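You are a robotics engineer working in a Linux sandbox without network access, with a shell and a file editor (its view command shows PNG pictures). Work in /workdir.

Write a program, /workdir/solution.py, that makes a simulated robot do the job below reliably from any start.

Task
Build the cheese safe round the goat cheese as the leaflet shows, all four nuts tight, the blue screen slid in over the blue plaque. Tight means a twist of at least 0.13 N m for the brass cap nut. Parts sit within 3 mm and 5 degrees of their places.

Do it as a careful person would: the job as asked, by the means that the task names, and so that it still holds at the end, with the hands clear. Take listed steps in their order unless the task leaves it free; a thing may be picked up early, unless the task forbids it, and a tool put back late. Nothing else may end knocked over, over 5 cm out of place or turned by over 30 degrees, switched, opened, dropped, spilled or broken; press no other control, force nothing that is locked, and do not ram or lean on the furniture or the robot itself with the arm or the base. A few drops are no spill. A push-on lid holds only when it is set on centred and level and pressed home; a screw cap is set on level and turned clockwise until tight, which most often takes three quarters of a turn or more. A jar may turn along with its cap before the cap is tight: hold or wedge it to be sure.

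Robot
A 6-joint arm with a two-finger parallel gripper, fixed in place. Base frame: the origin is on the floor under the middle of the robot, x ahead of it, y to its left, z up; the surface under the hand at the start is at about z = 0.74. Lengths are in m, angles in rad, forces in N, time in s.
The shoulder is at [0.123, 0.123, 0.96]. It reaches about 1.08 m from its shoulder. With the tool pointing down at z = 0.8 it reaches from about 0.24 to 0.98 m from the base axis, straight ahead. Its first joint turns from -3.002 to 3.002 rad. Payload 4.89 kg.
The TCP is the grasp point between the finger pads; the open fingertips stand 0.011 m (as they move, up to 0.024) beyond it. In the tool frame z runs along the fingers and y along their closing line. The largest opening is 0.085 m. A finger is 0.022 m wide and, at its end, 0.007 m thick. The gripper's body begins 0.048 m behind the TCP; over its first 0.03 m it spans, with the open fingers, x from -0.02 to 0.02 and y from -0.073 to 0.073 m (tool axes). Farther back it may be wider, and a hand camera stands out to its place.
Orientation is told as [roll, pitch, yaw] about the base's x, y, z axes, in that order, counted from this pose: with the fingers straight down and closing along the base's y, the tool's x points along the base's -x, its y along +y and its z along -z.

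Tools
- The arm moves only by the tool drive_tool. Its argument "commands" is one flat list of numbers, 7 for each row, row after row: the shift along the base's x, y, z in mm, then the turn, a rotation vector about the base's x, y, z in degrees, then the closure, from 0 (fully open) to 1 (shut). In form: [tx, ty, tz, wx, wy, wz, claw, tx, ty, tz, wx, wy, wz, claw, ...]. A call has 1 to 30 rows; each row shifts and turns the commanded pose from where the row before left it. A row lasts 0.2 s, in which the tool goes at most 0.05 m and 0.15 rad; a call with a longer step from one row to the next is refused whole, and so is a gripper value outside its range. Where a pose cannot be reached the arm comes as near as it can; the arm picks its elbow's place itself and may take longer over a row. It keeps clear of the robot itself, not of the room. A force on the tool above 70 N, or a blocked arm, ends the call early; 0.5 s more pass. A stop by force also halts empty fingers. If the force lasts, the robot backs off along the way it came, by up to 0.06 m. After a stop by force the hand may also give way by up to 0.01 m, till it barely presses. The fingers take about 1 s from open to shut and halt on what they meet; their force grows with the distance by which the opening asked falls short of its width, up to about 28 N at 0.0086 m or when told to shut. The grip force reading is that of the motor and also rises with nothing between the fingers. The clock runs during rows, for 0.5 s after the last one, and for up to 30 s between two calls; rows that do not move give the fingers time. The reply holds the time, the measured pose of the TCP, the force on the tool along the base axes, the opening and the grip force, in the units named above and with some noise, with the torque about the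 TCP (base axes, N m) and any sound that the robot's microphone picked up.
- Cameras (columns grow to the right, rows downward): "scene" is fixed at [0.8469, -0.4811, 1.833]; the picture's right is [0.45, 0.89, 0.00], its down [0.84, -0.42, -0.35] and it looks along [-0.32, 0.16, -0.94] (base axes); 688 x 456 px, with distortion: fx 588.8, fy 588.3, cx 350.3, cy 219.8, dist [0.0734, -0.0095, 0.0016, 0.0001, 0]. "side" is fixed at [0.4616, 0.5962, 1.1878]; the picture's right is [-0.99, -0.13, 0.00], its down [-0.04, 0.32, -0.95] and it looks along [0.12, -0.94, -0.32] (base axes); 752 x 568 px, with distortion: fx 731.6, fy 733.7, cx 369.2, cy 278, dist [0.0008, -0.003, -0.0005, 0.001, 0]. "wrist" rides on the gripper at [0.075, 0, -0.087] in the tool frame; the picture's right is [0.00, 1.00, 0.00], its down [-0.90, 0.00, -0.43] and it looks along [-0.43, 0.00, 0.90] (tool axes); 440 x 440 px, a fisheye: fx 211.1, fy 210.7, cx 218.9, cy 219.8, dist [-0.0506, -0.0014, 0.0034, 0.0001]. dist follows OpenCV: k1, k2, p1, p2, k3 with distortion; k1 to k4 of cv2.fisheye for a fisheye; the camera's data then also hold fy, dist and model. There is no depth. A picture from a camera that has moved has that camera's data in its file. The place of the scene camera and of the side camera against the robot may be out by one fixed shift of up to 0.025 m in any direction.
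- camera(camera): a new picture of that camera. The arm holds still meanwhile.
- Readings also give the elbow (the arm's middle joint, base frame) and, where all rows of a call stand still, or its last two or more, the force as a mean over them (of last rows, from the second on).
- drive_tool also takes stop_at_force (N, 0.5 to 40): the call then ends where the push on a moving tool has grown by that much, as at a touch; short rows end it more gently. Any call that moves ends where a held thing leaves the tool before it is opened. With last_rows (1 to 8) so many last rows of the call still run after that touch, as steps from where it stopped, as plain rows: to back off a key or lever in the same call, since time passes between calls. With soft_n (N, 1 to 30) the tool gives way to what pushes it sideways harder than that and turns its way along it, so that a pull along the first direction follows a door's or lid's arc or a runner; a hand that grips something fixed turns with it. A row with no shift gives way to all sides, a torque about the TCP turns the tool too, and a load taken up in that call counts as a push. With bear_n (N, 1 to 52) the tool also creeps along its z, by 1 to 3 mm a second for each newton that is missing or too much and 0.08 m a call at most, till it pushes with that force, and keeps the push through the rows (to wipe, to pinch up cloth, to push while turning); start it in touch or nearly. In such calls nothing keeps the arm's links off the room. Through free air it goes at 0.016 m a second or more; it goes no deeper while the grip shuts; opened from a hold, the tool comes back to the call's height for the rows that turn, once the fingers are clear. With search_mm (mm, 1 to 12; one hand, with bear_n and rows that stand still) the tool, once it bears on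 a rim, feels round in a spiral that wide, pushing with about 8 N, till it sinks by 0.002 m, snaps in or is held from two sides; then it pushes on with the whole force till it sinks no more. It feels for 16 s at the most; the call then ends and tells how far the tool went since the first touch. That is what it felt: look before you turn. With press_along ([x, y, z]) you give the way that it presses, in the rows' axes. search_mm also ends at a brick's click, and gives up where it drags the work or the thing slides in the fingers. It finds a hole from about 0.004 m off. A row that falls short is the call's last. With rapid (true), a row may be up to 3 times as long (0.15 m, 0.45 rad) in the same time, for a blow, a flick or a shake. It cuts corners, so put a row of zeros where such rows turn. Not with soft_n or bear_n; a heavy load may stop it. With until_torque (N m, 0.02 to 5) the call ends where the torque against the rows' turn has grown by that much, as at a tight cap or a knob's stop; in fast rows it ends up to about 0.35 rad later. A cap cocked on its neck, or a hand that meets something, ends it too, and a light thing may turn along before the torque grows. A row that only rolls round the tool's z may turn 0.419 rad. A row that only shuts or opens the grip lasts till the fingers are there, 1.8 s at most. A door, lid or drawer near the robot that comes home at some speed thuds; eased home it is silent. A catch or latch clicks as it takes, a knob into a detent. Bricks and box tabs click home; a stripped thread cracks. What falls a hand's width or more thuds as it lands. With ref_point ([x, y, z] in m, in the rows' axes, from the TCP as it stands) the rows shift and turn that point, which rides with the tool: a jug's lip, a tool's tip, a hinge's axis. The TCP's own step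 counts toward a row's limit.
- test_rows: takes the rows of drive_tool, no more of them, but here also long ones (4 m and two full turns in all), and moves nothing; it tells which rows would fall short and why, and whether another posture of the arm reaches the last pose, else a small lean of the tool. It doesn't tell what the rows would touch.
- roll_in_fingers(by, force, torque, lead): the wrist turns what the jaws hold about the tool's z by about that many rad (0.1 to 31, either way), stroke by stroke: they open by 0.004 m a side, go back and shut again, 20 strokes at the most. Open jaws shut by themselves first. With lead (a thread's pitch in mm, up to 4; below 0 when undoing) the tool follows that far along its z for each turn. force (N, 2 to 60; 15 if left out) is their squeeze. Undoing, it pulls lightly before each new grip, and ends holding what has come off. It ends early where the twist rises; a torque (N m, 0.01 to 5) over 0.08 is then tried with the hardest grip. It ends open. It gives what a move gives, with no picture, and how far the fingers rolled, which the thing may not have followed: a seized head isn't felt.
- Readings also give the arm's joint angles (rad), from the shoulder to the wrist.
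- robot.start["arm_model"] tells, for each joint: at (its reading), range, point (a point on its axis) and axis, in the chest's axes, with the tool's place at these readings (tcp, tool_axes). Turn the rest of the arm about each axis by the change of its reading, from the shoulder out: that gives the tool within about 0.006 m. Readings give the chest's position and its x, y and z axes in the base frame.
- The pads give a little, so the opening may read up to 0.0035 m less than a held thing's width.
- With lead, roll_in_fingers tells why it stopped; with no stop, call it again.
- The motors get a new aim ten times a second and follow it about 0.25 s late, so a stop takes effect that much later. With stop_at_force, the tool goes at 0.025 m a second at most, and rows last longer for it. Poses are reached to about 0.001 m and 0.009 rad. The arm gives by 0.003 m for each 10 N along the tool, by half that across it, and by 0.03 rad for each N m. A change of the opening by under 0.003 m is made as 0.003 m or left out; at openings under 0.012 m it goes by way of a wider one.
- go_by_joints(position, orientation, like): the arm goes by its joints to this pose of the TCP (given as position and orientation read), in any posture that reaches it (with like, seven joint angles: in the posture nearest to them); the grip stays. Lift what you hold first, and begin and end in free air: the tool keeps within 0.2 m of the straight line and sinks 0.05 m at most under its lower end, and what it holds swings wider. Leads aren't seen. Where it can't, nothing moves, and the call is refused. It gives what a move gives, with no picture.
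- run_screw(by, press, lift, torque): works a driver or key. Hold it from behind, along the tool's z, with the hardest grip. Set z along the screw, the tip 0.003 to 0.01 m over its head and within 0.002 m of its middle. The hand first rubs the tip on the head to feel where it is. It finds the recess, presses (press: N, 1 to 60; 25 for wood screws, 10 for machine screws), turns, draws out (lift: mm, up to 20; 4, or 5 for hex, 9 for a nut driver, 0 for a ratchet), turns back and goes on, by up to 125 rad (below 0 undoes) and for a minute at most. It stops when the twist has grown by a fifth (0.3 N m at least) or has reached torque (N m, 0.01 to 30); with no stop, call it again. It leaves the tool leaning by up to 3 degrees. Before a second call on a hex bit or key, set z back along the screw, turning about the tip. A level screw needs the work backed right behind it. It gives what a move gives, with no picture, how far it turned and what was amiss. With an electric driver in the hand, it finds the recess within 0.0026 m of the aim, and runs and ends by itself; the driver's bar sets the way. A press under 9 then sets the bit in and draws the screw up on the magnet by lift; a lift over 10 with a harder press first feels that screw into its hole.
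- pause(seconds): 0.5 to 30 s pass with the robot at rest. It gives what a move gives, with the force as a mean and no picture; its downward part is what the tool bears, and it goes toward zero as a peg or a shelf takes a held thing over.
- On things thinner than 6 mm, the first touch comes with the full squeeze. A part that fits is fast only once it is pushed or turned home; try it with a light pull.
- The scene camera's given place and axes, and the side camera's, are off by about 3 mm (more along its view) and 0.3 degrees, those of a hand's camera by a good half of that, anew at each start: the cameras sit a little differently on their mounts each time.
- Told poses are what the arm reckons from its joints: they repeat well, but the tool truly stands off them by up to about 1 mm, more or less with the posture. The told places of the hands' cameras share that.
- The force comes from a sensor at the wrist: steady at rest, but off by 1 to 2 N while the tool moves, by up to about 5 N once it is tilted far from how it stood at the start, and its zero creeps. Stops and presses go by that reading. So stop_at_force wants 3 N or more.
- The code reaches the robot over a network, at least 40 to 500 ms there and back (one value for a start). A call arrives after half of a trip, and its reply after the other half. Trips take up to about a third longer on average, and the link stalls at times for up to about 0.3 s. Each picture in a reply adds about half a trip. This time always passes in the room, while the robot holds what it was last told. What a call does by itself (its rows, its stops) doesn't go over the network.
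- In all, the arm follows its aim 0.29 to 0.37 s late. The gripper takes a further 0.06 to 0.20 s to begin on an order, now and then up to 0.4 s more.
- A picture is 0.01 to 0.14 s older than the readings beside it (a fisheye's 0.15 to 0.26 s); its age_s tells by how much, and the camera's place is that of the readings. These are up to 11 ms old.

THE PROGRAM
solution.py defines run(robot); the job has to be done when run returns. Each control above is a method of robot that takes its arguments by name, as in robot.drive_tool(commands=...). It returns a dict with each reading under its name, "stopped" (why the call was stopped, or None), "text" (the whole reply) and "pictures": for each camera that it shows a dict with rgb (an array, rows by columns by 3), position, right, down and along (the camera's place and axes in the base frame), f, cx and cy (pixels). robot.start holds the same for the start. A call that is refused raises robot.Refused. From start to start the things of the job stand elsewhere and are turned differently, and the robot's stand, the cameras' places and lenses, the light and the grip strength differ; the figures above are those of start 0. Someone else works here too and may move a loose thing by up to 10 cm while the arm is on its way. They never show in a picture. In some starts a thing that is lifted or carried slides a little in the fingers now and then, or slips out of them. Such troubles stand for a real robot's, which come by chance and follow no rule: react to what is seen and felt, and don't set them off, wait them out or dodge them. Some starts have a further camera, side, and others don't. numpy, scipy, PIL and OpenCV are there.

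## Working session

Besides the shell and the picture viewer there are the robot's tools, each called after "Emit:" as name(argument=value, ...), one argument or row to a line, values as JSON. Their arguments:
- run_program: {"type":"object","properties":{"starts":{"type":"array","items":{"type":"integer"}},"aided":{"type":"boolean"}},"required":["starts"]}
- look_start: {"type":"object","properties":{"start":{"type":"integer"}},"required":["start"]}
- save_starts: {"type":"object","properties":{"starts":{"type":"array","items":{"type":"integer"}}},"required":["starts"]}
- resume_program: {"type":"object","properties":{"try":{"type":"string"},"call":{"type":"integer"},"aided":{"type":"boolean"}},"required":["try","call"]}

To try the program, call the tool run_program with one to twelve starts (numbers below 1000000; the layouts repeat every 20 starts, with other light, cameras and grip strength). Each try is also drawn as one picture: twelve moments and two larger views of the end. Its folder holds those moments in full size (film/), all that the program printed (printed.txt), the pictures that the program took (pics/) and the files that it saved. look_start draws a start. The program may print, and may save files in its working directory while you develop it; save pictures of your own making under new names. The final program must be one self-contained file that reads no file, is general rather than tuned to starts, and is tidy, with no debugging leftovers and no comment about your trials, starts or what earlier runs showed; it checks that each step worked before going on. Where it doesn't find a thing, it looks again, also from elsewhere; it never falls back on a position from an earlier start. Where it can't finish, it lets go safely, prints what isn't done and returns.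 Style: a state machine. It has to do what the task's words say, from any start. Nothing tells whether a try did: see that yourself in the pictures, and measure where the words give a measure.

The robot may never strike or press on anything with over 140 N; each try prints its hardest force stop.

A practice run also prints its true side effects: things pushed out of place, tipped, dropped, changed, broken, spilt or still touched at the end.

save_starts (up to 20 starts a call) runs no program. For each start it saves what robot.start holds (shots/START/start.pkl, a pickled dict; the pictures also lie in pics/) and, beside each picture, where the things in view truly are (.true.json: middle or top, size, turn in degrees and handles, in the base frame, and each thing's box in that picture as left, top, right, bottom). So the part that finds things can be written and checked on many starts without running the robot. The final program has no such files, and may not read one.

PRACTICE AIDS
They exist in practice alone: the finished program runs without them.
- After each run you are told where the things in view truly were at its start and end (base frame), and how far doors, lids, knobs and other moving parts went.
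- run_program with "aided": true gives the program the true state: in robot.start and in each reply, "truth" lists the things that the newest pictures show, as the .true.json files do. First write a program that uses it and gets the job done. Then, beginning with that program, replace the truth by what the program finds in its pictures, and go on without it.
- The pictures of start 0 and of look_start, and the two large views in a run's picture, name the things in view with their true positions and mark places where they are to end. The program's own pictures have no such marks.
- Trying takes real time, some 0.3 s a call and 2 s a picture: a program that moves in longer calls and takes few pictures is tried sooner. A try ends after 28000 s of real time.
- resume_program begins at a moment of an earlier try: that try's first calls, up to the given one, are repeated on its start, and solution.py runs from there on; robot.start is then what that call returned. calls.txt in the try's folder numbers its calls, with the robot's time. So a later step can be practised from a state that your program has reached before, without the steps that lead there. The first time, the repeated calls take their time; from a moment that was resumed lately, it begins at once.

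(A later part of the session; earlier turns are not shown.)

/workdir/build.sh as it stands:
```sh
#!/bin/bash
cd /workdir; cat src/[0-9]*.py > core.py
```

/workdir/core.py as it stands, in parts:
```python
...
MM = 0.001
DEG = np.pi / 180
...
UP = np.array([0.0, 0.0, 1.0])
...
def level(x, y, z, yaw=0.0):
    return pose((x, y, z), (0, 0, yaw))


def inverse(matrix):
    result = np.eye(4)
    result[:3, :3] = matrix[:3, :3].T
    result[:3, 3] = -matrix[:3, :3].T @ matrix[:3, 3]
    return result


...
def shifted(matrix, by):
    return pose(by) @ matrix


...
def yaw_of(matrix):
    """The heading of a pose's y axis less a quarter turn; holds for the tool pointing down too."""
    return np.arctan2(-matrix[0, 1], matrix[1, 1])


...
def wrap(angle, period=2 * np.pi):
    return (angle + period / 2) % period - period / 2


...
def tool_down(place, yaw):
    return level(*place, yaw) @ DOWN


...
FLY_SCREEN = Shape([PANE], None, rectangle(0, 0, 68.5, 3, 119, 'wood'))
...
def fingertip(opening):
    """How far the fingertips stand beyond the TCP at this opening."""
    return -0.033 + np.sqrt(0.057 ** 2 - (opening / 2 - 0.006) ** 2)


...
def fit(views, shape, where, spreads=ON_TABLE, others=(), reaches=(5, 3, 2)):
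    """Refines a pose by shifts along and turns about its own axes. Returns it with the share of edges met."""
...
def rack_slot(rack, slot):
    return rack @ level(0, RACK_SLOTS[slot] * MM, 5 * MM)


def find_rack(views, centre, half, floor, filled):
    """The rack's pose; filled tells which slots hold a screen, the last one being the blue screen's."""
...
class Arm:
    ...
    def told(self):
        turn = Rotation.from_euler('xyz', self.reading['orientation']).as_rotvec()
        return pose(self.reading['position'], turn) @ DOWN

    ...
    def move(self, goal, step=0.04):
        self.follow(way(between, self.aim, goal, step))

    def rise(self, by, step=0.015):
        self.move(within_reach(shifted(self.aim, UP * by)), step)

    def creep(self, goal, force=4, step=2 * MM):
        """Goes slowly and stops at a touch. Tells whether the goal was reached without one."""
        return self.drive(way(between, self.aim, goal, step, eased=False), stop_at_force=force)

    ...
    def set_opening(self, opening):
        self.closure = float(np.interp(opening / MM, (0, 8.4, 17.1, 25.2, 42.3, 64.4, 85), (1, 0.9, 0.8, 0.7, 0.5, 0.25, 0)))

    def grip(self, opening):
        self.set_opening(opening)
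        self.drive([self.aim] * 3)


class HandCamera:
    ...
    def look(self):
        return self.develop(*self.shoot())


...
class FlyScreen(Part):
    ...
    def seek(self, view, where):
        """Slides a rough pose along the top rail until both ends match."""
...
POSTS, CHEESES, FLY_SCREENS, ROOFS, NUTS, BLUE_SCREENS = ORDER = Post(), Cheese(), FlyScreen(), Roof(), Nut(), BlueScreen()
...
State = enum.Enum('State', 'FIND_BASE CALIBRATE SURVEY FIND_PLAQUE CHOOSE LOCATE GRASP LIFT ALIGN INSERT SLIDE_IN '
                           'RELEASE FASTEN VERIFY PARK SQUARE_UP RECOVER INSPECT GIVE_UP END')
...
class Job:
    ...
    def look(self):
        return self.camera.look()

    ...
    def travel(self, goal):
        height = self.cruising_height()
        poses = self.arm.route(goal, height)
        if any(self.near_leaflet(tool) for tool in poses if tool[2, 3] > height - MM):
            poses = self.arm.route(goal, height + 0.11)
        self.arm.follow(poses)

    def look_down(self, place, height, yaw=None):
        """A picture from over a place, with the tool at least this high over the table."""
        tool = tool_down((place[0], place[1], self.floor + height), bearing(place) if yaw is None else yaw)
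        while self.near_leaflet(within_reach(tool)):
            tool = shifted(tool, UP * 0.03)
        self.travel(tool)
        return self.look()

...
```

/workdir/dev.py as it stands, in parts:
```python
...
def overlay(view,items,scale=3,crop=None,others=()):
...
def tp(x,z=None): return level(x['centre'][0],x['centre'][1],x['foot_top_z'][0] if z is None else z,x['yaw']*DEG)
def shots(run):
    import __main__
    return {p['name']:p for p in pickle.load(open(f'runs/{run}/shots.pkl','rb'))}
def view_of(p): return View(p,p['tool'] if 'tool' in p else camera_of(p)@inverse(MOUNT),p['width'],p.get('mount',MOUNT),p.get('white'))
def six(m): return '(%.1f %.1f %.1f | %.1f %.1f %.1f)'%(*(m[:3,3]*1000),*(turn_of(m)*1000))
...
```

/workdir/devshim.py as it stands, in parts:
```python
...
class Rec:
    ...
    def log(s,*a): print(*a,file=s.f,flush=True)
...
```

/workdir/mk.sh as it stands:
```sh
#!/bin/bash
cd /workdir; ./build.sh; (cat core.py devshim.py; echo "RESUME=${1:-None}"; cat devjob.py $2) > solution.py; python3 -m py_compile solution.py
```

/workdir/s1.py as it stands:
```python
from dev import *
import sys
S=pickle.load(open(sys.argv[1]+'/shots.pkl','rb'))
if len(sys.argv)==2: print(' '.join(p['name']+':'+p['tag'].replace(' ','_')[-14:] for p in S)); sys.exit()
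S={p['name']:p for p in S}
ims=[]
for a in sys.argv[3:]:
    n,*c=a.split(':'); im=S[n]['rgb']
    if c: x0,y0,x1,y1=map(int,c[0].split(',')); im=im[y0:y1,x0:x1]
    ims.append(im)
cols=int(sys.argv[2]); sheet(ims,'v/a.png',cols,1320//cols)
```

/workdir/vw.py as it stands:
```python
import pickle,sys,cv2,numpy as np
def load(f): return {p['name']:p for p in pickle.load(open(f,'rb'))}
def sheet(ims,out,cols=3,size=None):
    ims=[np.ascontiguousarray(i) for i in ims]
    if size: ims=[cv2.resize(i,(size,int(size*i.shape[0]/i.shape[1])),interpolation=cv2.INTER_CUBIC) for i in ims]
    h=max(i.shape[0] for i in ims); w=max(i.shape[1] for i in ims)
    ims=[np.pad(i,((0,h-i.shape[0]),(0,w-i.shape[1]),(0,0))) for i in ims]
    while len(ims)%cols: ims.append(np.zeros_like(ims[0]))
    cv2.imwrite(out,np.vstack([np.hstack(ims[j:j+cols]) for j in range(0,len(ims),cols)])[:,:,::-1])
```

Emit:
run_program(
  starts=[4,5,6,7,8,9,10,11],
  aided=true,
)

```text
start 4: the program ran to its end; ended at 1506 s after 474 calls; force stops 1, the hardest at 70 N; side effects: none; picture: runs/020_start4/film.png
truly, at the start (base frame, m): cheese safe base middle [0.428, -0.361, 0.817], turned 47.0 degrees; grooved post middle [0.532, -0.243, 0.802], turned -144.0 degrees; grooved post middle [0.867, -0.093, 0.802], turned 104.0 degrees; grooved post middle [0.709, -0.386, 0.802], turned -96.0 degrees; grooved post middle [0.549, -0.501, 0.802], turned -4.0 degrees; fly screen middle [0.598, -0.168, 0.805], turned -36.0 degrees; fly screen middle [0.62, -0.137, 0.805], turned -36.0 degrees; fly screen middle [0.642, -0.106, 0.805], turned -36.0 degrees; blue sliding screen middle [0.665, -0.075, 0.824], turned -36.0 degrees; slotted roof board middle [0.201, -0.518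, 0.758], turned -137.0 degrees; dry goat cheese middle [0.272, -0.695, 0.756], turned -97.0 degrees; brass cap nut middle [0.389, -0.535, 0.751], turned 19.0 degrees; brass cap nut middle [0.478, -0.525, 0.751], turned -46.0 degrees; brass cap nut middle [0.489, -0.601, 0.751], turned 146.0 degrees; brass cap nut middle [0.098, -0.755, 0.751], turned 131.0 degrees; screen holder middle [0.631, -0.122, 0.756], turned -126.0 degrees
truly, at the end (base frame, m): cheese safe base middle [0.431, -0.357, 0.817], turned 46.0 degrees; grooved post middle [0.429, -0.244, 0.816], turned -134.0 degrees; grooved post middle [0.433, -0.47, 0.816], turned 47.0 degrees; grooved post middle [0.318, -0.359, 0.816], turned -44.0 degrees; grooved post middle [0.544, -0.355, 0.816], turned 136.0 degrees; fly screen middle [0.487, -0.299, 0.818], turned -44.0 degrees; fly screen middle [0.375, -0.414, 0.818], turned -44.0 degrees; fly screen middle [0.668, -0.29, 0.743], turned 32.0 degrees; blue sliding screen middle [0.665, -0.075, 0.824], turned -36.0 degrees; slotted roof board middle [0.432, -0.358, 0.896], turned 46.0 degrees; dry goat cheese middle [0.431, -0.359, 0.774], turned -66.0 degrees; brass cap nut middle [0.428, -0.244, 0.898], turned 94.0 degrees; brass cap nut middle [0.419, -0.567, 0.749], turned -32.0 degrees; brass cap nut middle [0.544, -0.355, 0.898], turned 123.0 degrees; brass cap nut middle [0.318, -0.36, 0.898], turned 65.0 degrees; leaflet middle [0.596, -0.691, 0.873], turned -133.0 degrees
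post: stopped in row 7: the force on the tool passed its limit at 70 N (the readings are from after the stop); the commanded pose is now the measured one
fly screen: it does not go in
fly screen: it is not where it was
fly screen: none is seen
nut: stopped in row 12: the held thing left the tool; the commanded pose is now the measured one
nut: it has moved
nut: it has moved
nut: it has moved
nut: it has moved
nut: it has moved
nut: it has moved
nut: it has moved
nut: it has moved
nut: it has moved
nut: it has moved
nut: it has moved
nut: it has moved
Not done: 1 x nut, 1 x blue screen

start 5: the program ran to its end; ended at 729 s after 312 calls; force stops 0; side effects: none; picture: runs/020_start5/film.png
truly, at the start (base frame, m): cheese safe base middle [0.507, -0.387, 0.817], turned 131.0 degrees; grooved post middle [0.631, -0.29, 0.802], turned 116.0 degrees; grooved post middle [0.669, -0.499, 0.802], turned -132.0 degrees; grooved post middle [0.883, -0.216, 0.802], turned 47.0 degrees; grooved post middle [0.708, -0.296, 0.802], turned 80.0 degrees; fly screen middle [0.698, -0.16, 0.805], turned -21.0 degrees; fly screen middle [0.711, -0.124, 0.805], turned -21.0 degrees; fly screen middle [0.725, -0.089, 0.805], turned -21.0 degrees; blue sliding screen middle [0.738, -0.053, 0.824], turned -21.0 degrees; slotted roof board middle [0.351, -0.585, 0.758], turned -134.0 degrees; dry goat cheese middle [0.122, -0.713, 0.756], turned 175.0 degrees; brass cap nut middle [0.344, -0.301, 0.751], turned -90.0 degrees; brass cap nut middle [0.556, -0.605, 0.751], turned 113.0 degrees; brass cap nut middle [0.212, -0.524, 0.751], turned -26.0 degrees; brass cap nut middle [0.463, -0.667, 0.751], turned -50.0 degrees; screen holder middle [0.718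, -0.106, 0.756], turned -111.0 degrees
truly, at the end (base frame, m): cheese safe base middle [0.507, -0.387, 0.817], turned 131.0 degrees; grooved post middle [0.499, -0.499, 0.816], turned 41.0 degrees; grooved post middle [0.516, -0.274, 0.816], turned -140.0 degrees; grooved post middle [0.395, -0.378, 0.816], turned -49.0 degrees; grooved post middle [0.62, -0.395, 0.816], turned 131.0 degrees; fly screen middle [0.447, -0.439, 0.818], turned -49.0 degrees; fly screen middle [0.455, -0.326, 0.818], turned -139.0 degrees; fly screen middle [0.559, -0.447, 0.818], turned -139.0 degrees; blue sliding screen middle [0.738, -0.053, 0.824], turned -21.0 degrees; slotted roof board middle [0.506, -0.387, 0.896], turned 131.0 degrees; dry goat cheese middle [0.507, -0.388, 0.774], turned -145.0 degrees; brass cap nut middle [0.344, -0.301, 0.751], turned -90.0 degrees; brass cap nut middle [0.556, -0.605, 0.751], turned 113.0 degrees; brass cap nut middle [0.307, -0.463, 0.749], turned 89.0 degrees; brass cap nut middle [0.463, -0.667, 0.751], turned -50.0 degrees
nut: it has slid in the fingers
nut: it has moved
nut: it has moved
nut: it has moved
nut: it has moved
nut: it has moved
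nut: it has moved
nut: it has moved
nut: it has moved
nut: it has moved
nut: it has moved
nut: it has moved
nut: it has moved
Not done: 4 x nut, 1 x blue screen

start 6: the program ran to its end; ended at 1702 s after 444 calls; force stops 0; side effects: none; picture: runs/020_start6/film.png
truly, at the start (base frame, m): cheese safe base middle [0.337, -0.4, 0.817], turned -62.0 degrees; grooved post middle [0.402, -0.224, 0.802], turned 26.0 degrees; grooved post middle [0.644, -0.332, 0.802], turned -149.0 degrees; grooved post middle [0.492, -0.303, 0.802], turned 73.0 degrees; grooved post middle [0.617, -0.403, 0.802], turned -124.0 degrees; fly screen middle [0.568, -0.238, 0.805], turned -46.0 degrees; fly screen middle [0.595, -0.212, 0.805], turned -46.0 degrees; fly screen middle [0.622, -0.185, 0.805], turned -46.0 degrees; blue sliding screen middle [0.65, -0.159, 0.824], turned -46.0 degrees; slotted roof board middle [0.173, -0.625, 0.758], turned 137.0 degrees; dry goat cheese middle [0.288, -0.896, 0.756], turned 160.0 degrees; brass cap nut middle [0.472, -0.615, 0.751], turned -65.0 degrees; brass cap nut middle [0.565, -0.482, 0.751], turned 140.0 degrees; brass cap nut middle [0.364, -0.678, 0.751], turned 145.0 degrees; brass cap nut middle [0.042, -0.733, 0.751], turned -27.0 degrees; screen holder middle [0.609, -0.199, 0.756], turned -136.0 degrees
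truly, at the end (base frame, m): cheese safe base middle [0.337, -0.395, 0.817], turned -62.0 degrees; grooved post middle [0.228, -0.361, 0.816], turned -62.0 degrees; grooved post middle [0.37, -0.287, 0.816], turned -152.0 degrees; grooved post middle [0.303, -0.503, 0.816], turned 28.0 degrees; grooved post middle [0.445, -0.429, 0.816], turned 118.0 degrees; fly screen middle [0.407, -0.358, 0.818], turned -62.0 degrees; fly screen middle [0.299, -0.324, 0.818], turned -152.0 degrees; fly screen middle [0.374, -0.466, 0.818], turned -152.0 degrees; blue sliding screen middle [0.266, -0.431, 0.837], turned -62.0 degrees; slotted roof board middle [0.336, -0.395, 0.896], turned -62.0 degrees; dry goat cheese middle [0.336, -0.395, 0.774], turned 173.0 degrees; brass cap nut middle [0.136, 0.084, 0.055], turned -142.0 degrees; brass cap nut middle [0.445, -0.429, 0.898], turned 148.0 degrees; brass cap nut middle [0.37, -0.287, 0.898], turned -6.0 degrees; brass cap nut middle [0.303, -0.503, 0.898], turned -16.0 degrees
nut: it has slid in the fingers
nut: it does not get tight
nut: it is not where it was
nut: it is not where it was
nut: it is not where it was
nut: it is not where it was
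nut: none is seen
nut: it is not where it was
nut: it is not where it was
nut: it is not where it was
nut: it is not where it was
nut: it is not where it was
The cheese safe is built.

start 7: the program ran to its end; ended at 892 s after 336 calls; force stops 0; side effects: none; picture: runs/020_start7/film.png
truly, at the start (base frame, m): cheese safe base middle [0.492, -0.486, 0.817], turned -133.0 degrees; grooved post middle [0.791, -0.463, 0.802], turned 154.0 degrees; grooved post middle [0.608, -0.3, 0.802], turned -72.0 degrees; grooved post middle [0.618, -0.621, 0.802], turned 125.0 degrees; grooved post middle [0.662, -0.376, 0.802], turned 70.0 degrees; fly screen middle [0.706, -0.211, 0.805], turned -66.0 degrees; fly screen middle [0.74, -0.196, 0.805], turned -66.0 degrees; fly screen middle [0.775, -0.18, 0.805], turned -66.0 degrees; blue sliding screen middle [0.81, -0.165, 0.824], turned -66.0 degrees; slotted roof board middle [0.287, -0.676, 0.758], turned -141.0 degrees; dry goat cheese middle [0.157, -0.831, 0.756], turned 121.0 degrees; brass cap nut middle [0.644, -0.58, 0.751], turned -121.0 degrees; brass cap nut middle [0.57, -0.657, 0.751], turned 98.0 degrees; brass cap nut middle [0.398, -0.786, 0.751], turned 44.0 degrees; brass cap nut middle [0.503, -0.714, 0.751], turned 31.0 degrees; screen holder middle [0.758, -0.188, 0.756], turned -156.0 degrees
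truly, at the end (base frame, m): cheese safe base middle [0.493, -0.484, 0.817], turned -134.0 degrees; grooved post middle [0.607, -0.482, 0.816], turned 136.0 degrees; grooved post middle [0.38, -0.488, 0.816], turned -43.0 degrees; grooved post middle [0.49, -0.371, 0.816], turned -134.0 degrees; grooved post middle [0.496, -0.597, 0.816], turned 47.0 degrees; fly screen middle [0.549, -0.427, 0.818], turned -43.0 degrees; fly screen middle [0.439, -0.542, 0.818], turned -44.0 degrees; fly screen middle [0.551, -0.539, 0.818], turned 46.0 degrees; blue sliding screen middle [0.81, -0.165, 0.824], turned -66.0 degrees; slotted roof board middle [0.493, -0.485, 0.896], turned -134.0 degrees; dry goat cheese middle [0.493, -0.485, 0.774], turned 153.0 degrees; brass cap nut middle [0.38, -0.487, 0.898], turned -24.0 degrees; brass cap nut middle [0.598, -0.295, 0.749], turned 140.0 degrees; brass cap nut middle [0.398, -0.786, 0.751], turned 44.0 degrees; brass cap nut middle [0.503, -0.714, 0.751], turned 31.0 degrees; screen holder middle [0.758, -0.188, 0.756], turned -156.0 degrees
nut: it has slid in the fingers
nut: it has moved
nut: it has moved
nut: it has moved
nut: it has moved
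nut: it has moved
nut: it has moved
nut: it has moved
nut: it has moved
nut: it has moved
nut: it has moved
nut: it has moved
nut: it has moved
Not done: 3 x nut, 1 x blue screen

start 8: the program ran to its end; ended at 1516 s after 387 calls; force stops 0; side effects: none; picture: runs/020_start8/film.png
truly, at the start (base frame, m): cheese safe base middle [0.432, 0.106, 0.817], turned -97.0 degrees; grooved post middle [0.362, -0.064, 0.802], turned 83.0 degrees; grooved post middle [0.611, 0.184, 0.802], turned 41.0 degrees; grooved post middle [0.641, 0.039, 0.802], turned -51.0 degrees; grooved post middle [0.456, 0.493, 0.802], turned -129.0 degrees; fly screen middle [0.547, 0.301, 0.805], turned -11.0 degrees; fly screen middle [0.554, 0.339, 0.805], turned -11.0 degrees; fly screen middle [0.561, 0.376, 0.805], turned -11.0 degrees; blue sliding screen middle [0.568, 0.413, 0.824], turned -11.0 degrees; slotted roof board middle [0.424, -0.264, 0.758], turned -84.0 degrees; dry goat cheese middle [0.383, -0.469, 0.756], turned 46.0 degrees; brass cap nut middle [0.643, -0.443, 0.751], turned -124.0 degrees; brass cap nut middle [0.508, -0.07, 0.751], turned -10.0 degrees; brass cap nut middle [0.563, -0.258, 0.751], turned 91.0 degrees; brass cap nut middle [0.608, -0.282, 0.751], turned 149.0 degrees; leaflet middle [0.834, -0.045, 0.873], turned -95.0 degrees
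truly, at the end (base frame, m): cheese safe base middle [0.431, 0.101, 0.817], turned -97.0 degrees; grooved post middle [0.36, 0.19, 0.816], turned -97.0 degrees; grooved post middle [0.5, 0.012, 0.816], turned 83.0 degrees; grooved post middle [0.341, 0.031, 0.816], turned -7.0 degrees; grooved post middle [0.52, 0.172, 0.816], turned 173.0 degrees; fly screen middle [0.421, 0.022, 0.818], turned -7.0 degrees; fly screen middle [0.554, 0.338, 0.805], turned -11.0 degrees; fly screen middle [0.441, 0.181, 0.818], turned 173.0 degrees; blue sliding screen middle [0.351, 0.111, 0.837], turned 83.0 degrees; slotted roof board middle [0.43, 0.101, 0.896], turned -97.0 degrees; dry goat cheese middle [0.43, 0.102, 0.774], turned 113.0 degrees; brass cap nut middle [0.501, 0.012, 0.898], turned -109.0 degrees; brass cap nut middle [0.519, 0.171, 0.898], turned 1.0 degrees; brass cap nut middle [0.342, 0.031, 0.898], turned 49.0 degrees; brass cap nut middle [0.36, 0.19, 0.898], turned 166.0 degrees; screen holder middle [0.558, 0.357, 0.756], turned -101.0 degrees
post: it has moved
post: it has moved
fly screen: it is not where it was
fly screen: none is seen
The cheese safe is built.

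start 9: the program ran to its end; ended at 1529 s after 391 calls; force stops 0; side effects: none; picture: runs/020_start9/film.png
truly, at the start (base frame, m): cheese safe base middle [0.511, -0.375, 0.817], turned -147.0 degrees; grooved post middle [0.615, -0.5, 0.802], turned 15.0 degrees; grooved post middle [0.873, -0.243, 0.802], turned 149.0 degrees; grooved post middle [0.791, -0.326, 0.802], turned 5.0 degrees; grooved post middle [0.577, -0.156, 0.802], turned -151.0 degrees; fly screen middle [0.724, -0.115, 0.805], turned -23.0 degrees; fly screen middle [0.738, -0.08, 0.805], turned -23.0 degrees; fly screen middle [0.753, -0.045, 0.805], turned -23.0 degrees; blue sliding screen middle [0.768, -0.01, 0.824], turned -23.0 degrees; slotted roof board middle [0.326, -0.553, 0.758], turned -130.0 degrees; dry goat cheese middle [0.079, -0.676, 0.756], turned 75.0 degrees; brass cap nut middle [0.668, -0.473, 0.751], turned -103.0 degrees; brass cap nut middle [0.294, -0.752, 0.751], turned -170.0 degrees; brass cap nut middle [0.465, -0.734, 0.751], turned 98.0 degrees; brass cap nut middle [0.154, -0.609, 0.751], turned -30.0 degrees
truly, at the end (base frame, m): cheese safe base middle [0.511, -0.374, 0.817], turned -147.0 degrees; grooved post middle [0.487, -0.485, 0.816], turned 34.0 degrees; grooved post middle [0.621, -0.398, 0.816], turned 123.0 degrees; grooved post middle [0.4, -0.351, 0.816], turned -57.0 degrees; grooved post middle [0.534, -0.264, 0.816], turned -146.0 degrees; fly screen middle [0.443, -0.418, 0.818], turned -57.0 degrees; fly screen middle [0.578, -0.331, 0.818], turned -57.0 degrees; fly screen middle [0.555, -0.441, 0.818], turned 33.0 degrees; blue sliding screen middle [0.768, -0.01, 0.824], turned -23.0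 degrees; slotted roof board middle [0.511, -0.374, 0.896], turned -147.0 degrees; dry goat cheese middle [0.511, -0.374, 0.774], turned 123.0 degrees; brass cap nut middle [0.621, -0.397, 0.898], turned -56.0 degrees; brass cap nut middle [0.487, -0.485, 0.898], turned -160.0 degrees; brass cap nut middle [0.302, -0.409, 0.749], turned 57.0 degrees; brass cap nut middle [0.534, -0.263, 0.898], turned 9.0 degrees
cheese: it has moved
nut: it has slid in the fingers
nut: it has moved
nut: it has moved
nut: it has moved
nut: it has moved
nut: it has moved
nut: it has moved
nut: it has moved
nut: it has moved
nut: it has moved
nut: it has moved
nut: it has moved
nut: it has moved
Not done: 1 x nut, 1 x blue screen

start 10: the program ran to its end; ended at 1332 s after 416 calls; force stops 0; side effects: none; picture: runs/020_start10/film.png
truly, at the start (base frame, m): cheese safe base middle [0.423, 0.179, 0.817], turned 83.0 degrees; grooved post middle [0.423, 0.476, 0.802], turned 125.0 degrees; grooved post middle [0.519, 0.417, 0.802], turned -81.0 degrees; grooved post middle [0.606, 0.142, 0.802], turned 151.0 degrees; grooved post middle [0.351, 0.381, 0.802], turned -3.0 degrees; fly screen middle [0.601, 0.481, 0.805], turned -6.0 degrees; fly screen middle [0.605, 0.519, 0.805], turned -6.0 degrees; fly screen middle [0.609, 0.557, 0.805], turned -6.0 degrees; blue sliding screen middle [0.613, 0.594, 0.824], turned -6.0 degrees; slotted roof board middle [0.417, -0.07, 0.758], turned -82.0 degrees; dry goat cheese middle [0.39, -0.323, 0.756], turned -139.0 degrees; brass cap nut middle [0.621, 0.016, 0.751], turned 42.0 degrees; brass cap nut middle [0.747, -0.217, 0.751], turned -132.0 degrees; brass cap nut middle [0.549, -0.311, 0.751],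 turned 31.0 degrees; brass cap nut middle [0.578, 0.082, 0.751], turned -39.0 degrees
truly, at the end (base frame, m): cheese safe base middle [0.427, 0.177, 0.817], turned 82.0 degrees; grooved post middle [0.495, 0.087, 0.816], turned 83.0 degrees; grooved post middle [0.359, 0.268, 0.816], turned -98.0 degrees; grooved post middle [0.517, 0.245, 0.816], turned 172.0 degrees; grooved post middle [0.337, 0.11, 0.816], turned -8.0 degrees; fly screen middle [0.601, 0.481, 0.805], turned -6.0 degrees; fly screen middle [0.415, 0.098, 0.818], turned -8.0 degrees; fly screen middle [0.438, 0.257, 0.818], turned -8.0 degrees; blue sliding screen middle [0.613, 0.594, 0.824], turned -6.0 degrees; slotted roof board middle [0.427, 0.178, 0.896], turned 82.0 degrees; dry goat cheese middle [0.426, 0.177, 0.774], turned -66.0 degrees; brass cap nut middle [0.358, 0.268, 0.898], turned 22.0 degrees; brass cap nut middle [0.4, -0.026, 0.749], turned -53.0 degrees; brass cap nut middle [0.495, 0.087, 0.898], turned 48.0 degrees; brass cap nut middle [0.517, 0.246, 0.898], turned 155.0 degrees; leaflet middle [0.817, 0.072, 0.873], turned -101.0 degrees
cheese: it is off the middle
fly screen: it is not where it was
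fly screen: none is seen
nut: it has slid in the fingers
nut: it has moved
nut: it has moved
nut: it has moved
nut: it has moved
nut: it has moved
nut: it has moved
nut: it has moved
nut: it has moved
nut: it has moved
nut: it has moved
nut: it has moved
nut: it has moved
Not done: 1 x nut, 1 x blue screen

start 11: the program ran to its end; ended at 1036 s after 343 calls; force stops 0; side effects: none; picture: runs/020_start11/film.png
truly, at the start (base frame, m): cheese safe base middle [0.522, -0.341, 0.817], turned -147.0 degrees; grooved post middle [0.86, -0.039, 0.802], turned 25.0 degrees; grooved post middle [0.807, 0.028, 0.802], turned -44.0 degrees; grooved post middle [0.614, -0.158, 0.802], turned -26.0 degrees; grooved post middle [0.755, -0.204, 0.802], turned -150.0 degrees; fly screen middle [0.671, -0.108, 0.805], turned -46.0 degrees; fly screen middle [0.698, -0.081, 0.805], turned -46.0 degrees; fly screen middle [0.726, -0.055, 0.805], turned -46.0 degrees; blue sliding screen middle [0.753, -0.029, 0.824], turned -46.0 degrees; slotted roof board middle [0.324, -0.614, 0.758], turned -138.0 degrees; dry goat cheese middle [0.14, -0.708, 0.756], turned 107.0 degrees; brass cap nut middle [0.546, -0.61, 0.751], turned 134.0 degrees; brass cap nut middle [0.569, -0.555, 0.751], turned -49.0 degrees; brass cap nut middle [0.472, -0.536, 0.751], turned 60.0 degrees; brass cap nut middle [0.189, -0.497, 0.751], turned 65.0 degrees; screen holder middle [0.712, -0.068, 0.756], turned -136.0 degrees
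truly, at the end (base frame, m): cheese safe base middle [0.522, -0.34, 0.817], turned -147.0 degrees; grooved post middle [0.498, -0.451, 0.816], turned 33.0 degrees; grooved post middle [0.807, 0.028, 0.802], turned -44.0 degrees; grooved post middle [0.412, -0.317, 0.816], turned -57.0 degrees; grooved post middle [0.545, -0.23, 0.816], turned -147.0 degrees; fly screen middle [0.455, -0.384, 0.818], turned -57.0 degrees; fly screen middle [0.698, -0.081, 0.805], turned -46.0 degrees; fly screen middle [0.589, -0.296, 0.818], turned -57.0 degrees; blue sliding screen middle [0.753, -0.029, 0.824], turned -46.0 degrees; slotted roof board middle [0.523, -0.34, 0.896], turned -147.0 degrees; dry goat cheese middle [0.523, -0.341, 0.774], turned 140.0 degrees; brass cap nut middle [0.499, -0.451, 0.898], turned 108.0 degrees; brass cap nut middle [0.569, -0.555, 0.751], turned -49.0 degrees; brass cap nut middle [0.325, -0.431, 0.749], turned 117.0 degrees; brass cap nut middle [0.189, -0.497, 0.751], turned 65.0 degrees
post: none is seen
fly screen: it is not where it was
fly screen: none is seen
nut: it has slid in the fingers
nut: it has moved
nut: it has moved
nut: it has moved
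nut: it has moved
nut: it has moved
nut: it has moved
nut: it has moved
nut: it has moved
nut: it has moved
nut: it has moved
nut: it has moved
nut: it has moved
Not done: 3 x nut, 1 x blue screen
```

```bash
cd /workdir && cat > ev.sh <<'EOF'
#!/bin/bash
for d in "$@"; do echo "#### $d"; grep -E '^   (RETRY|SLID|MISS|DROP|NOW|SKIP|SCREEN|plan|stock|NOTE)|heard|Traceback|Error' runs/$d/log.txt | sed 's/array//; s/true-est/te/; s/ \+/ /g; s/the commanded.*//' | awk '{k=$1 $2 $3 $4; if(k==p && ($1=="RETRY"||$1=="SCREEN")) n++; else n=0; p=k; if(n<2) print}' | cut -c1-${W:-150}; done
EOF
chmod +x ev.sh; ./ev.sh 020_start{4,5,6,7,8,9,10,11}
```

```text
#### 020_start4
 stock [4, 1, 3, 1, 4, 1] True
 RETRY post LIFT -> RECOVER #80 stopped in row 7: the force on the tool passed its limit at 70 N (the readings are from after the stop); 
 plan fly screen hold x -44 lean 0 1
 SCREEN OFF #216 [0.54 0.09 2.56] 4
 RETRY fly screen SLIDE_IN -> PARK #247 it does not go in
 RETRY fly screen LOCATE -> CHOOSE #262 it is not where it was
 RETRY fly screen CHOOSE -> SURVEY #262 none is seen
 stock [0, 0, 0, 1, 4, 1] True
 RETRY fly screen CHOOSE -> SURVEY #284 none is seen
 SKIP fly screen
 plan nut hold x -4 lean -12 2
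 plan nut hold x -4 lean -12 0
 #420 drive 30 z 964.1 F [1.5, -0.1, 0.5] w 0.0 32.5 heard: thud | stops so far: 1, the hardest at 70 N | stopped in row 12: the held thing left the t
 RETRY nut ALIGN -> RECOVER #420 stopped in row 12: the held thing left the tool; 
 DROP nut from [ 469.37 -516.82 195.82] origin [ 478.47 -523.97] base [ 431.53 -356.66] t 6
 NOW [([0.428, -0.244, 0.898], 0), ([0.419, -0.566, 0.749], 90), ([0.544, -0.355, 0.898], 0), ([0.318, -0.36, 0.898], 0)]
 RETRY nut GRASP -> LOCATE #429 it has moved
 RETRY nut GRASP -> LOCATE #433 it has moved
#### 020_start5
 stock [4, 1, 3, 1, 4, 1] True
 plan fly screen hold x -44 lean 0 2
 SLID nut ALIGN #255 (-16.4 -0.1 35.3 | 14 -118 -4) False te (([ 18.39, 0.31, -35.57]), 0)
 RETRY nut ALIGN -> PARK #255 it has slid in the fingers
 MISS nut PARK #257 (0.0 -0.0 0.0 | 0 -0 0) False te (([ 18.32, 0.19, -35.3 ]), 0)
 MISS nut PARK #259 (-0.0 0.0 -0.0 | -0 -0 -0) False te (([ 18.43, -0.14, -35.78]), 7)
 RETRY nut GRASP -> LOCATE #267 it has moved
 RETRY nut GRASP -> LOCATE #271 it has moved
#### 020_start6
 stock [4, 1, 3, 1, 4, 1] True
 plan cheese hold x -2 lean -12 0
 plan fly screen hold x -44 lean 0 0
 SLID nut ALIGN #310 (-14.4 -0.1 33.4 | 11 -128 -0) False te (([ 17.32, -0.07, -33. ]), 0)
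 RETRY nut ALIGN -> PARK #310 it has slid in the fingers
 MISS nut PARK #312 (-0.0 -0.0 -0.0 | 0 -0 0) False te (([ 17.14, 0.39, -33.05]), 0)
 MISS nut PARK #314 (-0.0 0.0 -0.0 | -0 -0 -0) False te (([ 16.63, 0.27, -32.8 ]), 7)
 #343 drive 3 z 921.8 F [0.52, 0.24, 0.07] w 28.8 0.1 heard: thud, thud
 RETRY nut FASTEN -> SURVEY #360 it does not get tight
 stock [0, 0, 0, 0, 5, 1] True
 RETRY nut LOCATE -> CHOOSE #368 it is not where it was
 RETRY nut LOCATE -> CHOOSE #370 it is not where it was
 RETRY nut CHOOSE -> SURVEY #400 none is seen
 stock [0, 0, 0, 0, 5, 1] True
 RETRY nut LOCATE -> CHOOSE #408 it is not where it was
 RETRY nut LOCATE -> CHOOSE #410 it is not where it was
 RETRY nut CHOOSE -> SURVEY #416 none is seen
 SKIP nut
#### 020_start7
 stock [4, 1, 3, 1, 4, 1] True
 plan fly screen hold x -44 lean 0 1
 SLID nut ALIGN #279 (-14.9 -0.1 32.9 | 13 -120 3) False te (([ 17.51, -0.01, -31.94]), 0)
 RETRY nut ALIGN -> PARK #279 it has slid in the fingers
 MISS nut PARK #281 (-0.0 0.0 -0.0 | -0 -0 -0) False te (([ 17.38, 0.05, -31.92]), 0)
 MISS nut PARK #283 (-0.0 0.0 -0.0 | -0 -0 -0) False te (([ 17.58, 0.74, -32.71]), 7)
 RETRY nut GRASP -> LOCATE #291 it has moved
 RETRY nut GRASP -> LOCATE #295 it has moved
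#### 020_start8
 stock [4, 1, 3, 1, 4, 1] True
 RETRY post GRASP -> LOCATE #49 it has moved
 RETRY post GRASP -> LOCATE #53 it has moved
 plan post hold x 1 lean 12 1
 RETRY fly screen LOCATE -> CHOOSE #189 it is not where it was
 plan fly screen hold x -44 lean 0 2
 RETRY fly screen CHOOSE -> SURVEY #214 none is seen
 stock [0, 0, 0, 1, 4, 1] True
 RETRY fly screen CHOOSE -> SURVEY #236 none is seen
 SKIP fly screen
 plan nut hold x 4 lean 12 3
#### 020_start9
 stock [4, 1, 3, 1, 4, 1] True
 RETRY cheese GRASP -> LOCATE #133 it has moved
 plan fly screen hold x -44 lean 0 1
 plan nut hold x 4 lean 12 3
 SLID nut ALIGN #334 (-14.9 0.5 32.6 | -3 -138 2) False te (([ 18. , 0.57, -33.05]), 0)
 RETRY nut ALIGN -> PARK #334 it has slid in the fingers
 MISS nut PARK #336 (-0.0 -0.0 -0.0 | 0 -0 0) False te (([ 18.42, -0.37, -33.22]), 0)
 MISS nut PARK #338 (-0.0 -0.0 -0.0 | -0 -0 0) False te (([ 17.56, 0.2 , -33.59]), 8)
 RETRY nut GRASP -> LOCATE #346 it has moved
 RETRY nut GRASP -> LOCATE #350 it has moved
#### 020_start10
 stock [4, 1, 3, 1, 4, 1] True
 MISS cheese LIFT #151 (0.0 0.0 -0.0 | 0 0 0) True te (([ 2.8 , 0.05, -1.57]), 0)
 MISS cheese ALIGN #153 (0.0 0.0 -0.0 | 0 0 0) True te (([ 4.12, 0.51, -1.1 ]), 0)
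 MISS cheese ALIGN #157 (0.0 0.0 -0.0 | 0 0 0) True te (([ 3.93, 0.5 , -0.69]), 0)
 RETRY cheese VERIFY -> LOCATE #163 it is off the middle
 RETRY fly screen LOCATE -> CHOOSE #183 it is not where it was
 plan fly screen hold x -44 lean 0 0
 RETRY fly screen CHOOSE -> SURVEY #229 none is seen
 stock [0, 0, 0, 1, 4, 1] True
 RETRY fly screen CHOOSE -> SURVEY #251 none is seen
 SKIP fly screen
 plan nut hold x -4 lean -12 1
 SLID nut ALIGN #359 (-13.7 0.2 33.6 | 22 -141 -5) False te (([ 16.79, 0.66, -34.75]), 0)
 RETRY nut ALIGN -> PARK #359 it has slid in the fingers
 MISS nut PARK #361 (0.0 0.0 0.0 | 0 0 -0) False te (([ 16.93, 0.65, -35.03]), 0)
 MISS nut PARK #363 (-0.0 -0.0 -0.0 | 0 -0 0) False te (([ 16.77, -0.32, -34.99]), 8)
 plan nut hold x 4 lean 12 3
 RETRY nut GRASP -> LOCATE #371 it has moved
 plan nut hold x 4 lean 12 3
 RETRY nut GRASP -> LOCATE #375 it has moved
 plan nut hold x 4 lean 12 3
 RETRY nut GRASP -> LOCATE #379 it has moved
 plan nut hold x 4 lean 12 3
 RETRY nut GRASP -> LOCATE #383 it has moved
 plan nut hold x 4 lean 12 3
 RETRY nut GRASP -> LOCATE #387 it has moved
 plan nut hold x 4 lean 12 3
 RETRY nut GRASP -> LOCATE #391 it has moved
 plan nut hold x 4 lean 12 3
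 RETRY nut GRASP -> LOCATE #395 it has moved
 plan nut hold x 4 lean 12 3
 RETRY nut GRASP -> LOCATE #399 it has moved
 plan nut hold x 4 lean 12 3
 RETRY nut GRASP -> LOCATE #403 it has moved
 plan nut hold x 4 lean 12 3
 RETRY nut GRASP -> LOCATE #407 it has moved
 plan nut hold x 4 lean 12 3
 RETRY nut GRASP -> LOCATE #411 it has moved
 plan nut hold x 4 lean 12 3
 RETRY nut GRASP -> LOCATE #415 it has moved
#### 020_start11
 stock [3, 1, 3, 1, 4, 1] True
 RETRY post CHOOSE -> SURVEY #118 none is seen
 stock [0, 1, 3, 1, 4, 1] True
 RETRY post CHOOSE -> SURVEY #140 none is seen
 SKIP post
 RETRY fly screen LOCATE -> CHOOSE #186 it is not where it was
 plan fly screen hold x -44 lean 0 2
 RETRY fly screen CHOOSE -> SURVEY #210 none is seen
 stock [0, 0, 0, 1, 4, 1] True
 RETRY fly screen CHOOSE -> SURVEY #232 none is seen
 SKIP fly screen
 SLID nut ALIGN #286 (-14.8 0.4 32.7 | -2 -122 4) False te (([ 16.68, -0.23, -31.93]), 1)
 RETRY nut ALIGN -> PARK #286 it has slid in the fingers
 MISS nut PARK #288 (0.0 0.0 0.0 | -0 0 -0) False te (([ 17.93, -0.64, -32.29]), 1)
 MISS nut PARK #290 (-0.0 0.0 -0.0 | -0 -0 -0) False te (([ 17.05, -1.07, -32.33]), 7)
 RETRY nut GRASP -> LOCATE #298 it has moved
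 RETRY nut GRASP -> LOCATE #302 it has moved
```

```bash
cd /workdir && grep -n -B12 -A8 '#80 ' runs/020_start4/log.txt | cut -c1-200 | sed 's/^[0-9]*-//'; echo; sed -n '/#207 /,/#262 /p' runs/020_start4/log.txt | grep -v 'drive [0-9]* z' | cut -c1-170;  python3 s1.py runs/020_start4 | tr ' ' '\n' | awk -F: '($1>70&&$1<90)||($1>205&&$1<265)' | tr '\n' ' '
```

```text
== VERIFY:post call 70 t 160
  #71 drive 13 z 998.5 F [-0.5, 0.1, 0.2] w 42.5 0.1 
   track #72 0.96 [-0.21  0.78 -0.01] true-est [-0.21 -0.06]
   seen post #72 [0.95] (0.8 -0.6 0.2 | 0 0 -1) true [ 0.59 -0.85  1.39]
== CHOOSE:post call 72 t 164
== LOCATE:post call 72 t 164
  #73 drive 19 z 963.8 F [-0.1, -0.2, -0.4] w 42.5 0.1 
== GRASP:post call 74 t 168
  #75 drive 12 z 905.5 F [-0.5, -0.2, 0.4] w 48.5 0.1 
  #77 drive 11 6 z 853.3 F [-0.4, 0.2, 1.1] w 48.5 0.1 
  #78 drive 3 z 853.2 F [-0.28, 0.12, 0.97] w 30.0 42.4 
== LIFT:post call 79 t 177
85:  #80 drive 7 z 886.4 F [0.1, -0.5, -0.1] w 31.1 0.1 stops so far: 1, the hardest at 70 N | stopped in row 7: the force on the tool passed its limit at 70 N (the readings are from after the stop); 
86:   RETRY post LIFT -> RECOVER #80 stopped in row 7: the force on the tool passed its limit at 70 N (the readings are from after the stop); the commanded pose is now the measured one
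== RECOVER:post call 80 t 179
  #81 drive 3 z 890.1 F [0.02, 0.78, 4.99] w 0.0 32.8 stops so far: 1, the hardest at 70 N
  #82 drive 7 z 916.2 F [-0.2, 0.0, -0.4] w 42.9 0.1 stops so far: 1, the hardest at 70 N
  #83 drive 19 z 1059.4 F [0.6, 0.1, -0.4] w 42.9 0.0 stops so far: 1, the hardest at 70 N
   track #84 0.95 [ 0.03  0.65 -0.15] true-est [ 0.24 -0.53]
== CHOOSE:post call 84 t 188
== LOCATE:post call 84 t 188
  #85 drive 19 z 964.5 F [-0.1, -1.0, 0.7] w 42.9 0.0 stops so far: 1, the hardest at 70 N

   track #208 0.89 [ 0.55  0.26 -0.03] true-est [-0.05 -0.67]
  #210 drive 30 3.5 z 1017.6 F [0.2, 0.7, 0.2] w 5.9 41.1 stops so far: 1, the hardest at 70 N
  #211 drive 6 3.5 z 1000.1 F [-0.3, -0.8, -0.1] w 5.9 41.6 stops so far: 1, the hardest at 70 N
   track #212 0.87 [-0.53 -0.16  0.03] true-est [ 0.2  -0.17]
== SLIDE_IN:fly screen call 213 t 486
  #214 drive 22 3.5 z 995.0 F [0.5, 0.5, 0.6] w 5.9 41.5 stops so far: 1, the hardest at 70 N | stopped in row 8: touch
   lower fly screen 119.6
   SCREEN OFF #216 [0.54 0.09 2.56] 4
   track #216 0.85 [-0.34 -0.31  0.02] true-est [0.21 0.29]
  #218 drive 23 3.5 z 995.0 F [0.1, -0.6, 0.6] w 5.9 41.4 stops so far: 1, the hardest at 70 N | stopped in row 9: touch
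   lower fly screen 119.6
   track #220 0.86 [-0.35  0.51  0.03] true-est [0.81 0.2 ]
  #225 drive 22 3.5 z 994.9 F [1.3, 0.4, 0.3] w 5.9 41.0 stops so far: 1, the hardest at 70 N | stopped in row 9: touch
   lower fly screen 119.5
   track #227 0.84 [ 0.67 -0.16  0.1 ] true-est [ 0.24 -0.18]
  #229 drive 22 3.5 z 995.0 F [0.0, 0.4, 1.0] w 5.9 40.9 stops so far: 1, the hardest at 70 N | stopped in row 9: touch
   lower fly screen 119.5
   track #231 0.8 [-0.46  0.13  0.02] true-est [0.65 0.07]
  #235 drive 22 3.5 z 995.0 F [0.0, 0.2, 0.6] w 5.9 41.3 stops so far: 1, the hardest at 70 N | stopped in row 9: touch
   lower fly screen 119.5
   track #237 0.91 [ 0.63 -0.24 -0.03] true-est [ 0.04 -0.23]
  #239 drive 22 3.5 z 994.9 F [0.2, -0.4, 0.4] w 5.9 41.1 stops so far: 1, the hardest at 70 N | stopped in row 8: touch
   lower fly screen 119.4
   track #241 0.91 [-0.06 -0.31  0.05] true-est [-0.14  0.02]
  #243 drive 23 3.5 z 994.7 F [0.3, 0.6, 1.3] w 5.9 41.9 stops so far: 1, the hardest at 70 N | stopped in row 9: touch
   lower fly screen 119.2
   track #245 0.87 [0.21 0.68 0.05] true-est [ 0.21 -0.6 ]
  #247 drive 22 3.5 z 995.1 F [0.9, -0.1, 0.6] w 5.9 41.6 stops so far: 1, the hardest at 70 N | stopped in row 8: touch
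   lower fly screen 119.5
   RETRY fly screen SLIDE_IN -> PARK #247 it does not go in
== PARK:fly screen call 247 t 531
== SQUARE_UP:fly screen call 249 t 533
  #252 drive 30 4 z 864.0 F [0.1, 0.5, 0.3] w 5.9 41.0 stops so far: 1, the hardest at 70 N | stopped in row 28: touch
  #253 drive 28 9 z 858.1 F [3.1, 3.0, 8.2] w 5.9 41.6 stops so far: 1, the hardest at 70 N
  #254 drive 28 9 z 858.1 F [3.2, 3.4, 9.6] w 5.9 40.9 stops so far: 1, the hardest at 70 N
  #255 drive 28 9 z 858.2 F [3.5, 2.9, 9.2] w 5.9 41.9 stops so far: 1, the hardest at 70 N
  #256 drive 17 9 z 858.0 F [-2.8, -2.8, 8.4] w 5.9 41.4 stops so far: 1, the hardest at 70 N
  #257 drive 17 9 z 857.7 F [-2.1, -3.1, 7.9] w 5.9 41.0 stops so far: 1, the hardest at 70 N
  #258 drive 17 9 z 857.7 F [-2.7, -3.9, 8.3] w 5.9 41.6 stops so far: 1, the hardest at 70 N
== LOCATE:fly screen call 260 t 585
   RETRY fly screen LOCATE -> CHOOSE #262 it is not where it was
72:VERIFY:post 74:LOCATE:post 76:GRASP:post 79:GRASP:post 84:RECOVER:post 86:LOCATE:post 88:GRASP:post 206:IFT:fly_screen 208:IGN:fly_screen 212:IGN:fly_screen 216:_IN:fly_screen 220:_IN:fly_screen 227:_IN:fly_screen 231:_IN:fly_screen 237:_IN:fly_screen 241:_IN:fly_screen 245:_IN:fly_screen 249:ARK:fly_screen 262:ATE:fly_screen 264:VEY:fly_screen 
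```

```bash
cd /workdir && sed -n '/#258 /,/#262 /p' runs/020_start4/log.txt | cut -c1-170; cat > t_l.py <<'EOF'
from dev import *
ims=[]
for run,n in (('020_start4','262'),('020_start8','189'),('020_start10','183'),('020_start11','186')):
    p=shots(run)[n]; v=view_of(p); l=p['loose'][2][0]
    T=[x for x in p['read']['truth'] if x['name']=='fly screen']; x=min(T,key=lambda x:np.linalg.norm(np.array(x['centre'][:2])-l[:2,3])); t=tp(x)
    if abs(wrap(yaw_of(t)-yaw_of(l)))>1.5: t=t@level(0,0,0,np.pi)
    items=[(FLY_SCREEN,l)]
    if run!='020_start4':
        n=len(p['loose'][2]); r=find_rack([v],p['rack'][:3,3],0.12,p['floor'],[k>=3-n for k in range(4)]); l=rack_slot(r,3-n); s=FLY_SCREENS.seek(v,l); items=[(FLY_SCREEN,s)]
        print(run,six(inverse(t)@p['loose'][2][0]),six(inverse(t)@l),six(inverse(t)@s),fit([v],FLY_SCREEN,s,(MM, 3 * MM, 0.5 * MM, 1e-6, 1e-6, 0.03),(),(3,2))[1],fit([v],FLY_SCREEN,t,(MM, 3 * MM, 0.5 * MM, 1e-6, 1e-6, 0.03),(),(3,2))[1])
    else: print(x,six(l))
    ims.append(overlay(v,items,2,60))
H=max(i.shape[0] for i in ims); cv2.imwrite('v/a.png',np.hstack([np.pad(i,((0,H-i.shape[0]),(0,4),(0,0))) for i in ims])[...,::-1])
EOF
python3 t_l.py
```

```text
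  #258 drive 17 9 z 857.7 F [-2.7, -3.9, 8.3] w 5.9 41.6 stops so far: 1, the hardest at 70 N
  #259 drive 3 z 857.8 F [-0.29, -0.81, -0.46] w 18.9 0.1 stops so far: 1, the hardest at 70 N
  #260 drive 7 z 894.2 F [-0.4, 0.2, -0.7] w 18.9 0.1 stops so far: 1, the hardest at 70 N
== LOCATE:fly screen call 260 t 585
  #261 drive 18 z 963.0 F [-0.7, 0.1, 0.5] w 18.9 0.0 stops so far: 1, the hardest at 70 N
   RETRY fly screen LOCATE -> CHOOSE #262 it is not where it was
{'name': 'fly screen', 'centre': [0.668, -0.29, 0.743], 'size': [0.137, 0.006, 0.119], 'yaw': 32.0, 'tilt': 90, 'foot_top_z': [0.74, 0.746]} (697.0 -313.3 738.8 | 0.0 0.0 777.0)
020_start8 (7.0 0.2 0.2 | 0.0 0.0 -0.0) (-2.2 0.5 0.2 | 0.0 0.0 -0.0) (0.8 0.1 0.2 | 0.0 -0.0 8.5) 0.6890756302521008 0.6722689075630253
020_start10 (-2.5 -2.1 -0.7 | 0.0 0.0 -17.5) (0.2 0.2 -0.7 | 0.0 0.0 -17.5) (0.1 -0.1 -0.7 | 0.0 -0.0 -3.3) 0.6923076923076923 0.6923076923076923
020_start11 (-0.7 0.9 0.5 | 0.0 0.0 -0.0) (-1.7 -0.5 0.5 | 0.0 0.0 17.5) (0.3 -0.0 0.5 | -0.0 0.0 -8.9) 0.6440677966101694 0.6581196581196581
```

View /workdir/v/a.png

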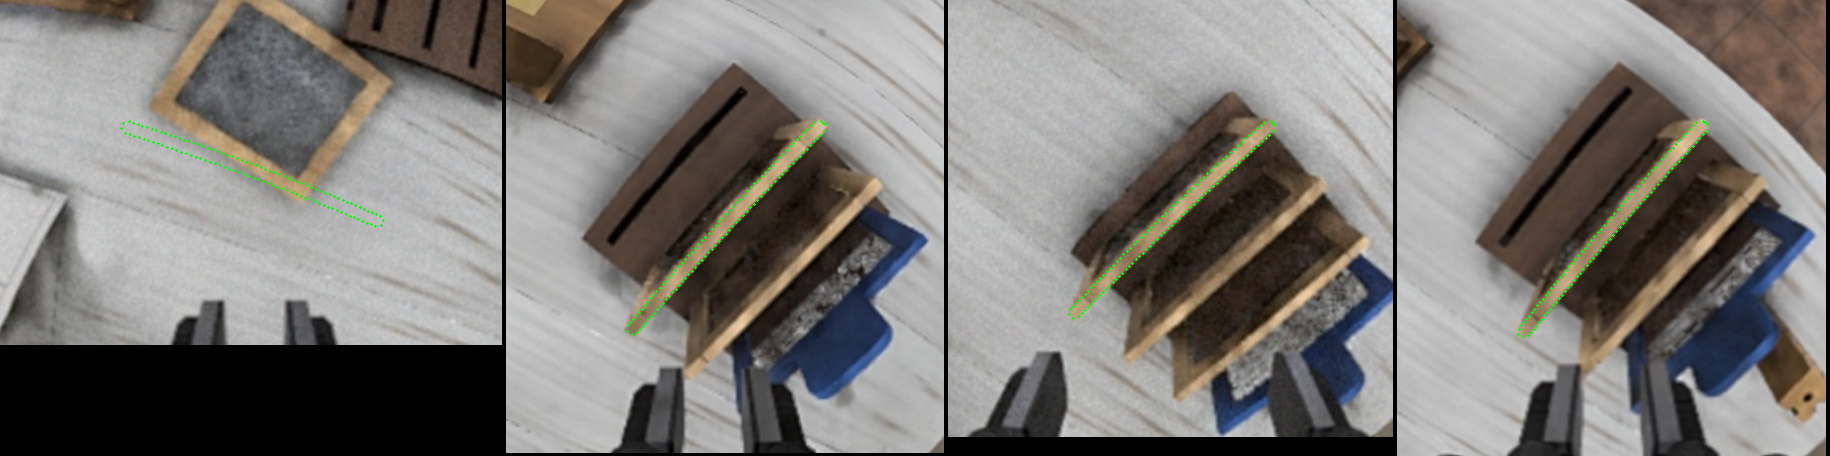

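```bash
cd /workdir && cat > x3.py <<'EOF'
class X(DevJob):
    def choose(s):
        arm=s.arm; R=arm.robot
        s.look_down(np.array([0.668,-0.29,0]),0.225)
        x=[x for x in R.truth if x['name']=='fly screen' and x['tilt']>80][0]; R.log('NOTE',x)
        c=level(*x['centre'][:2],s.floor,x['yaw']*DEG)
        arm.set_opening(0)
        for px,py in ((0,0),(0,-40),(0,-55),(0,-80)):
            t=c@tool_down((px*MM,py*MM,0.045),0)
            if px==0 and py==0: s.travel(t); s.look()
            else: arm.move(t)
            arm.creep(shifted(t,UP*-0.03),3,1*MM); R.log('NOTE touch',px,py,(arm.told[2,3]-fingertip(0)-s.floor)*1000); arm.move(t)
        arm.grip(0.028); t=c@tool_down((0,-52*MM,0.06),0); arm.move(t); s.look()
        arm.creep(shifted(t,UP*-0.04),3,1*MM); R.log('NOTE touch',(arm.told[2,3]-fingertip(0.028)-s.floor)*1000)
        arm.move(shifted(arm.aim,UP*0.0012)); arm.grip(0); s.look()
        arm.rise(0.01,0.002); s.look(); R.log('NOTE',[x for x in R.truth if x['name']=='fly screen'][-1])
        arm.rise(0.04,0.005); s.look(); R.log('NOTE',[x for x in R.truth if x['name']=='fly screen'][-1])
        return State.END
DevJob=X
EOF
./mk.sh "('020_start4',262)" x3.py
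```

```text
(no output)
```

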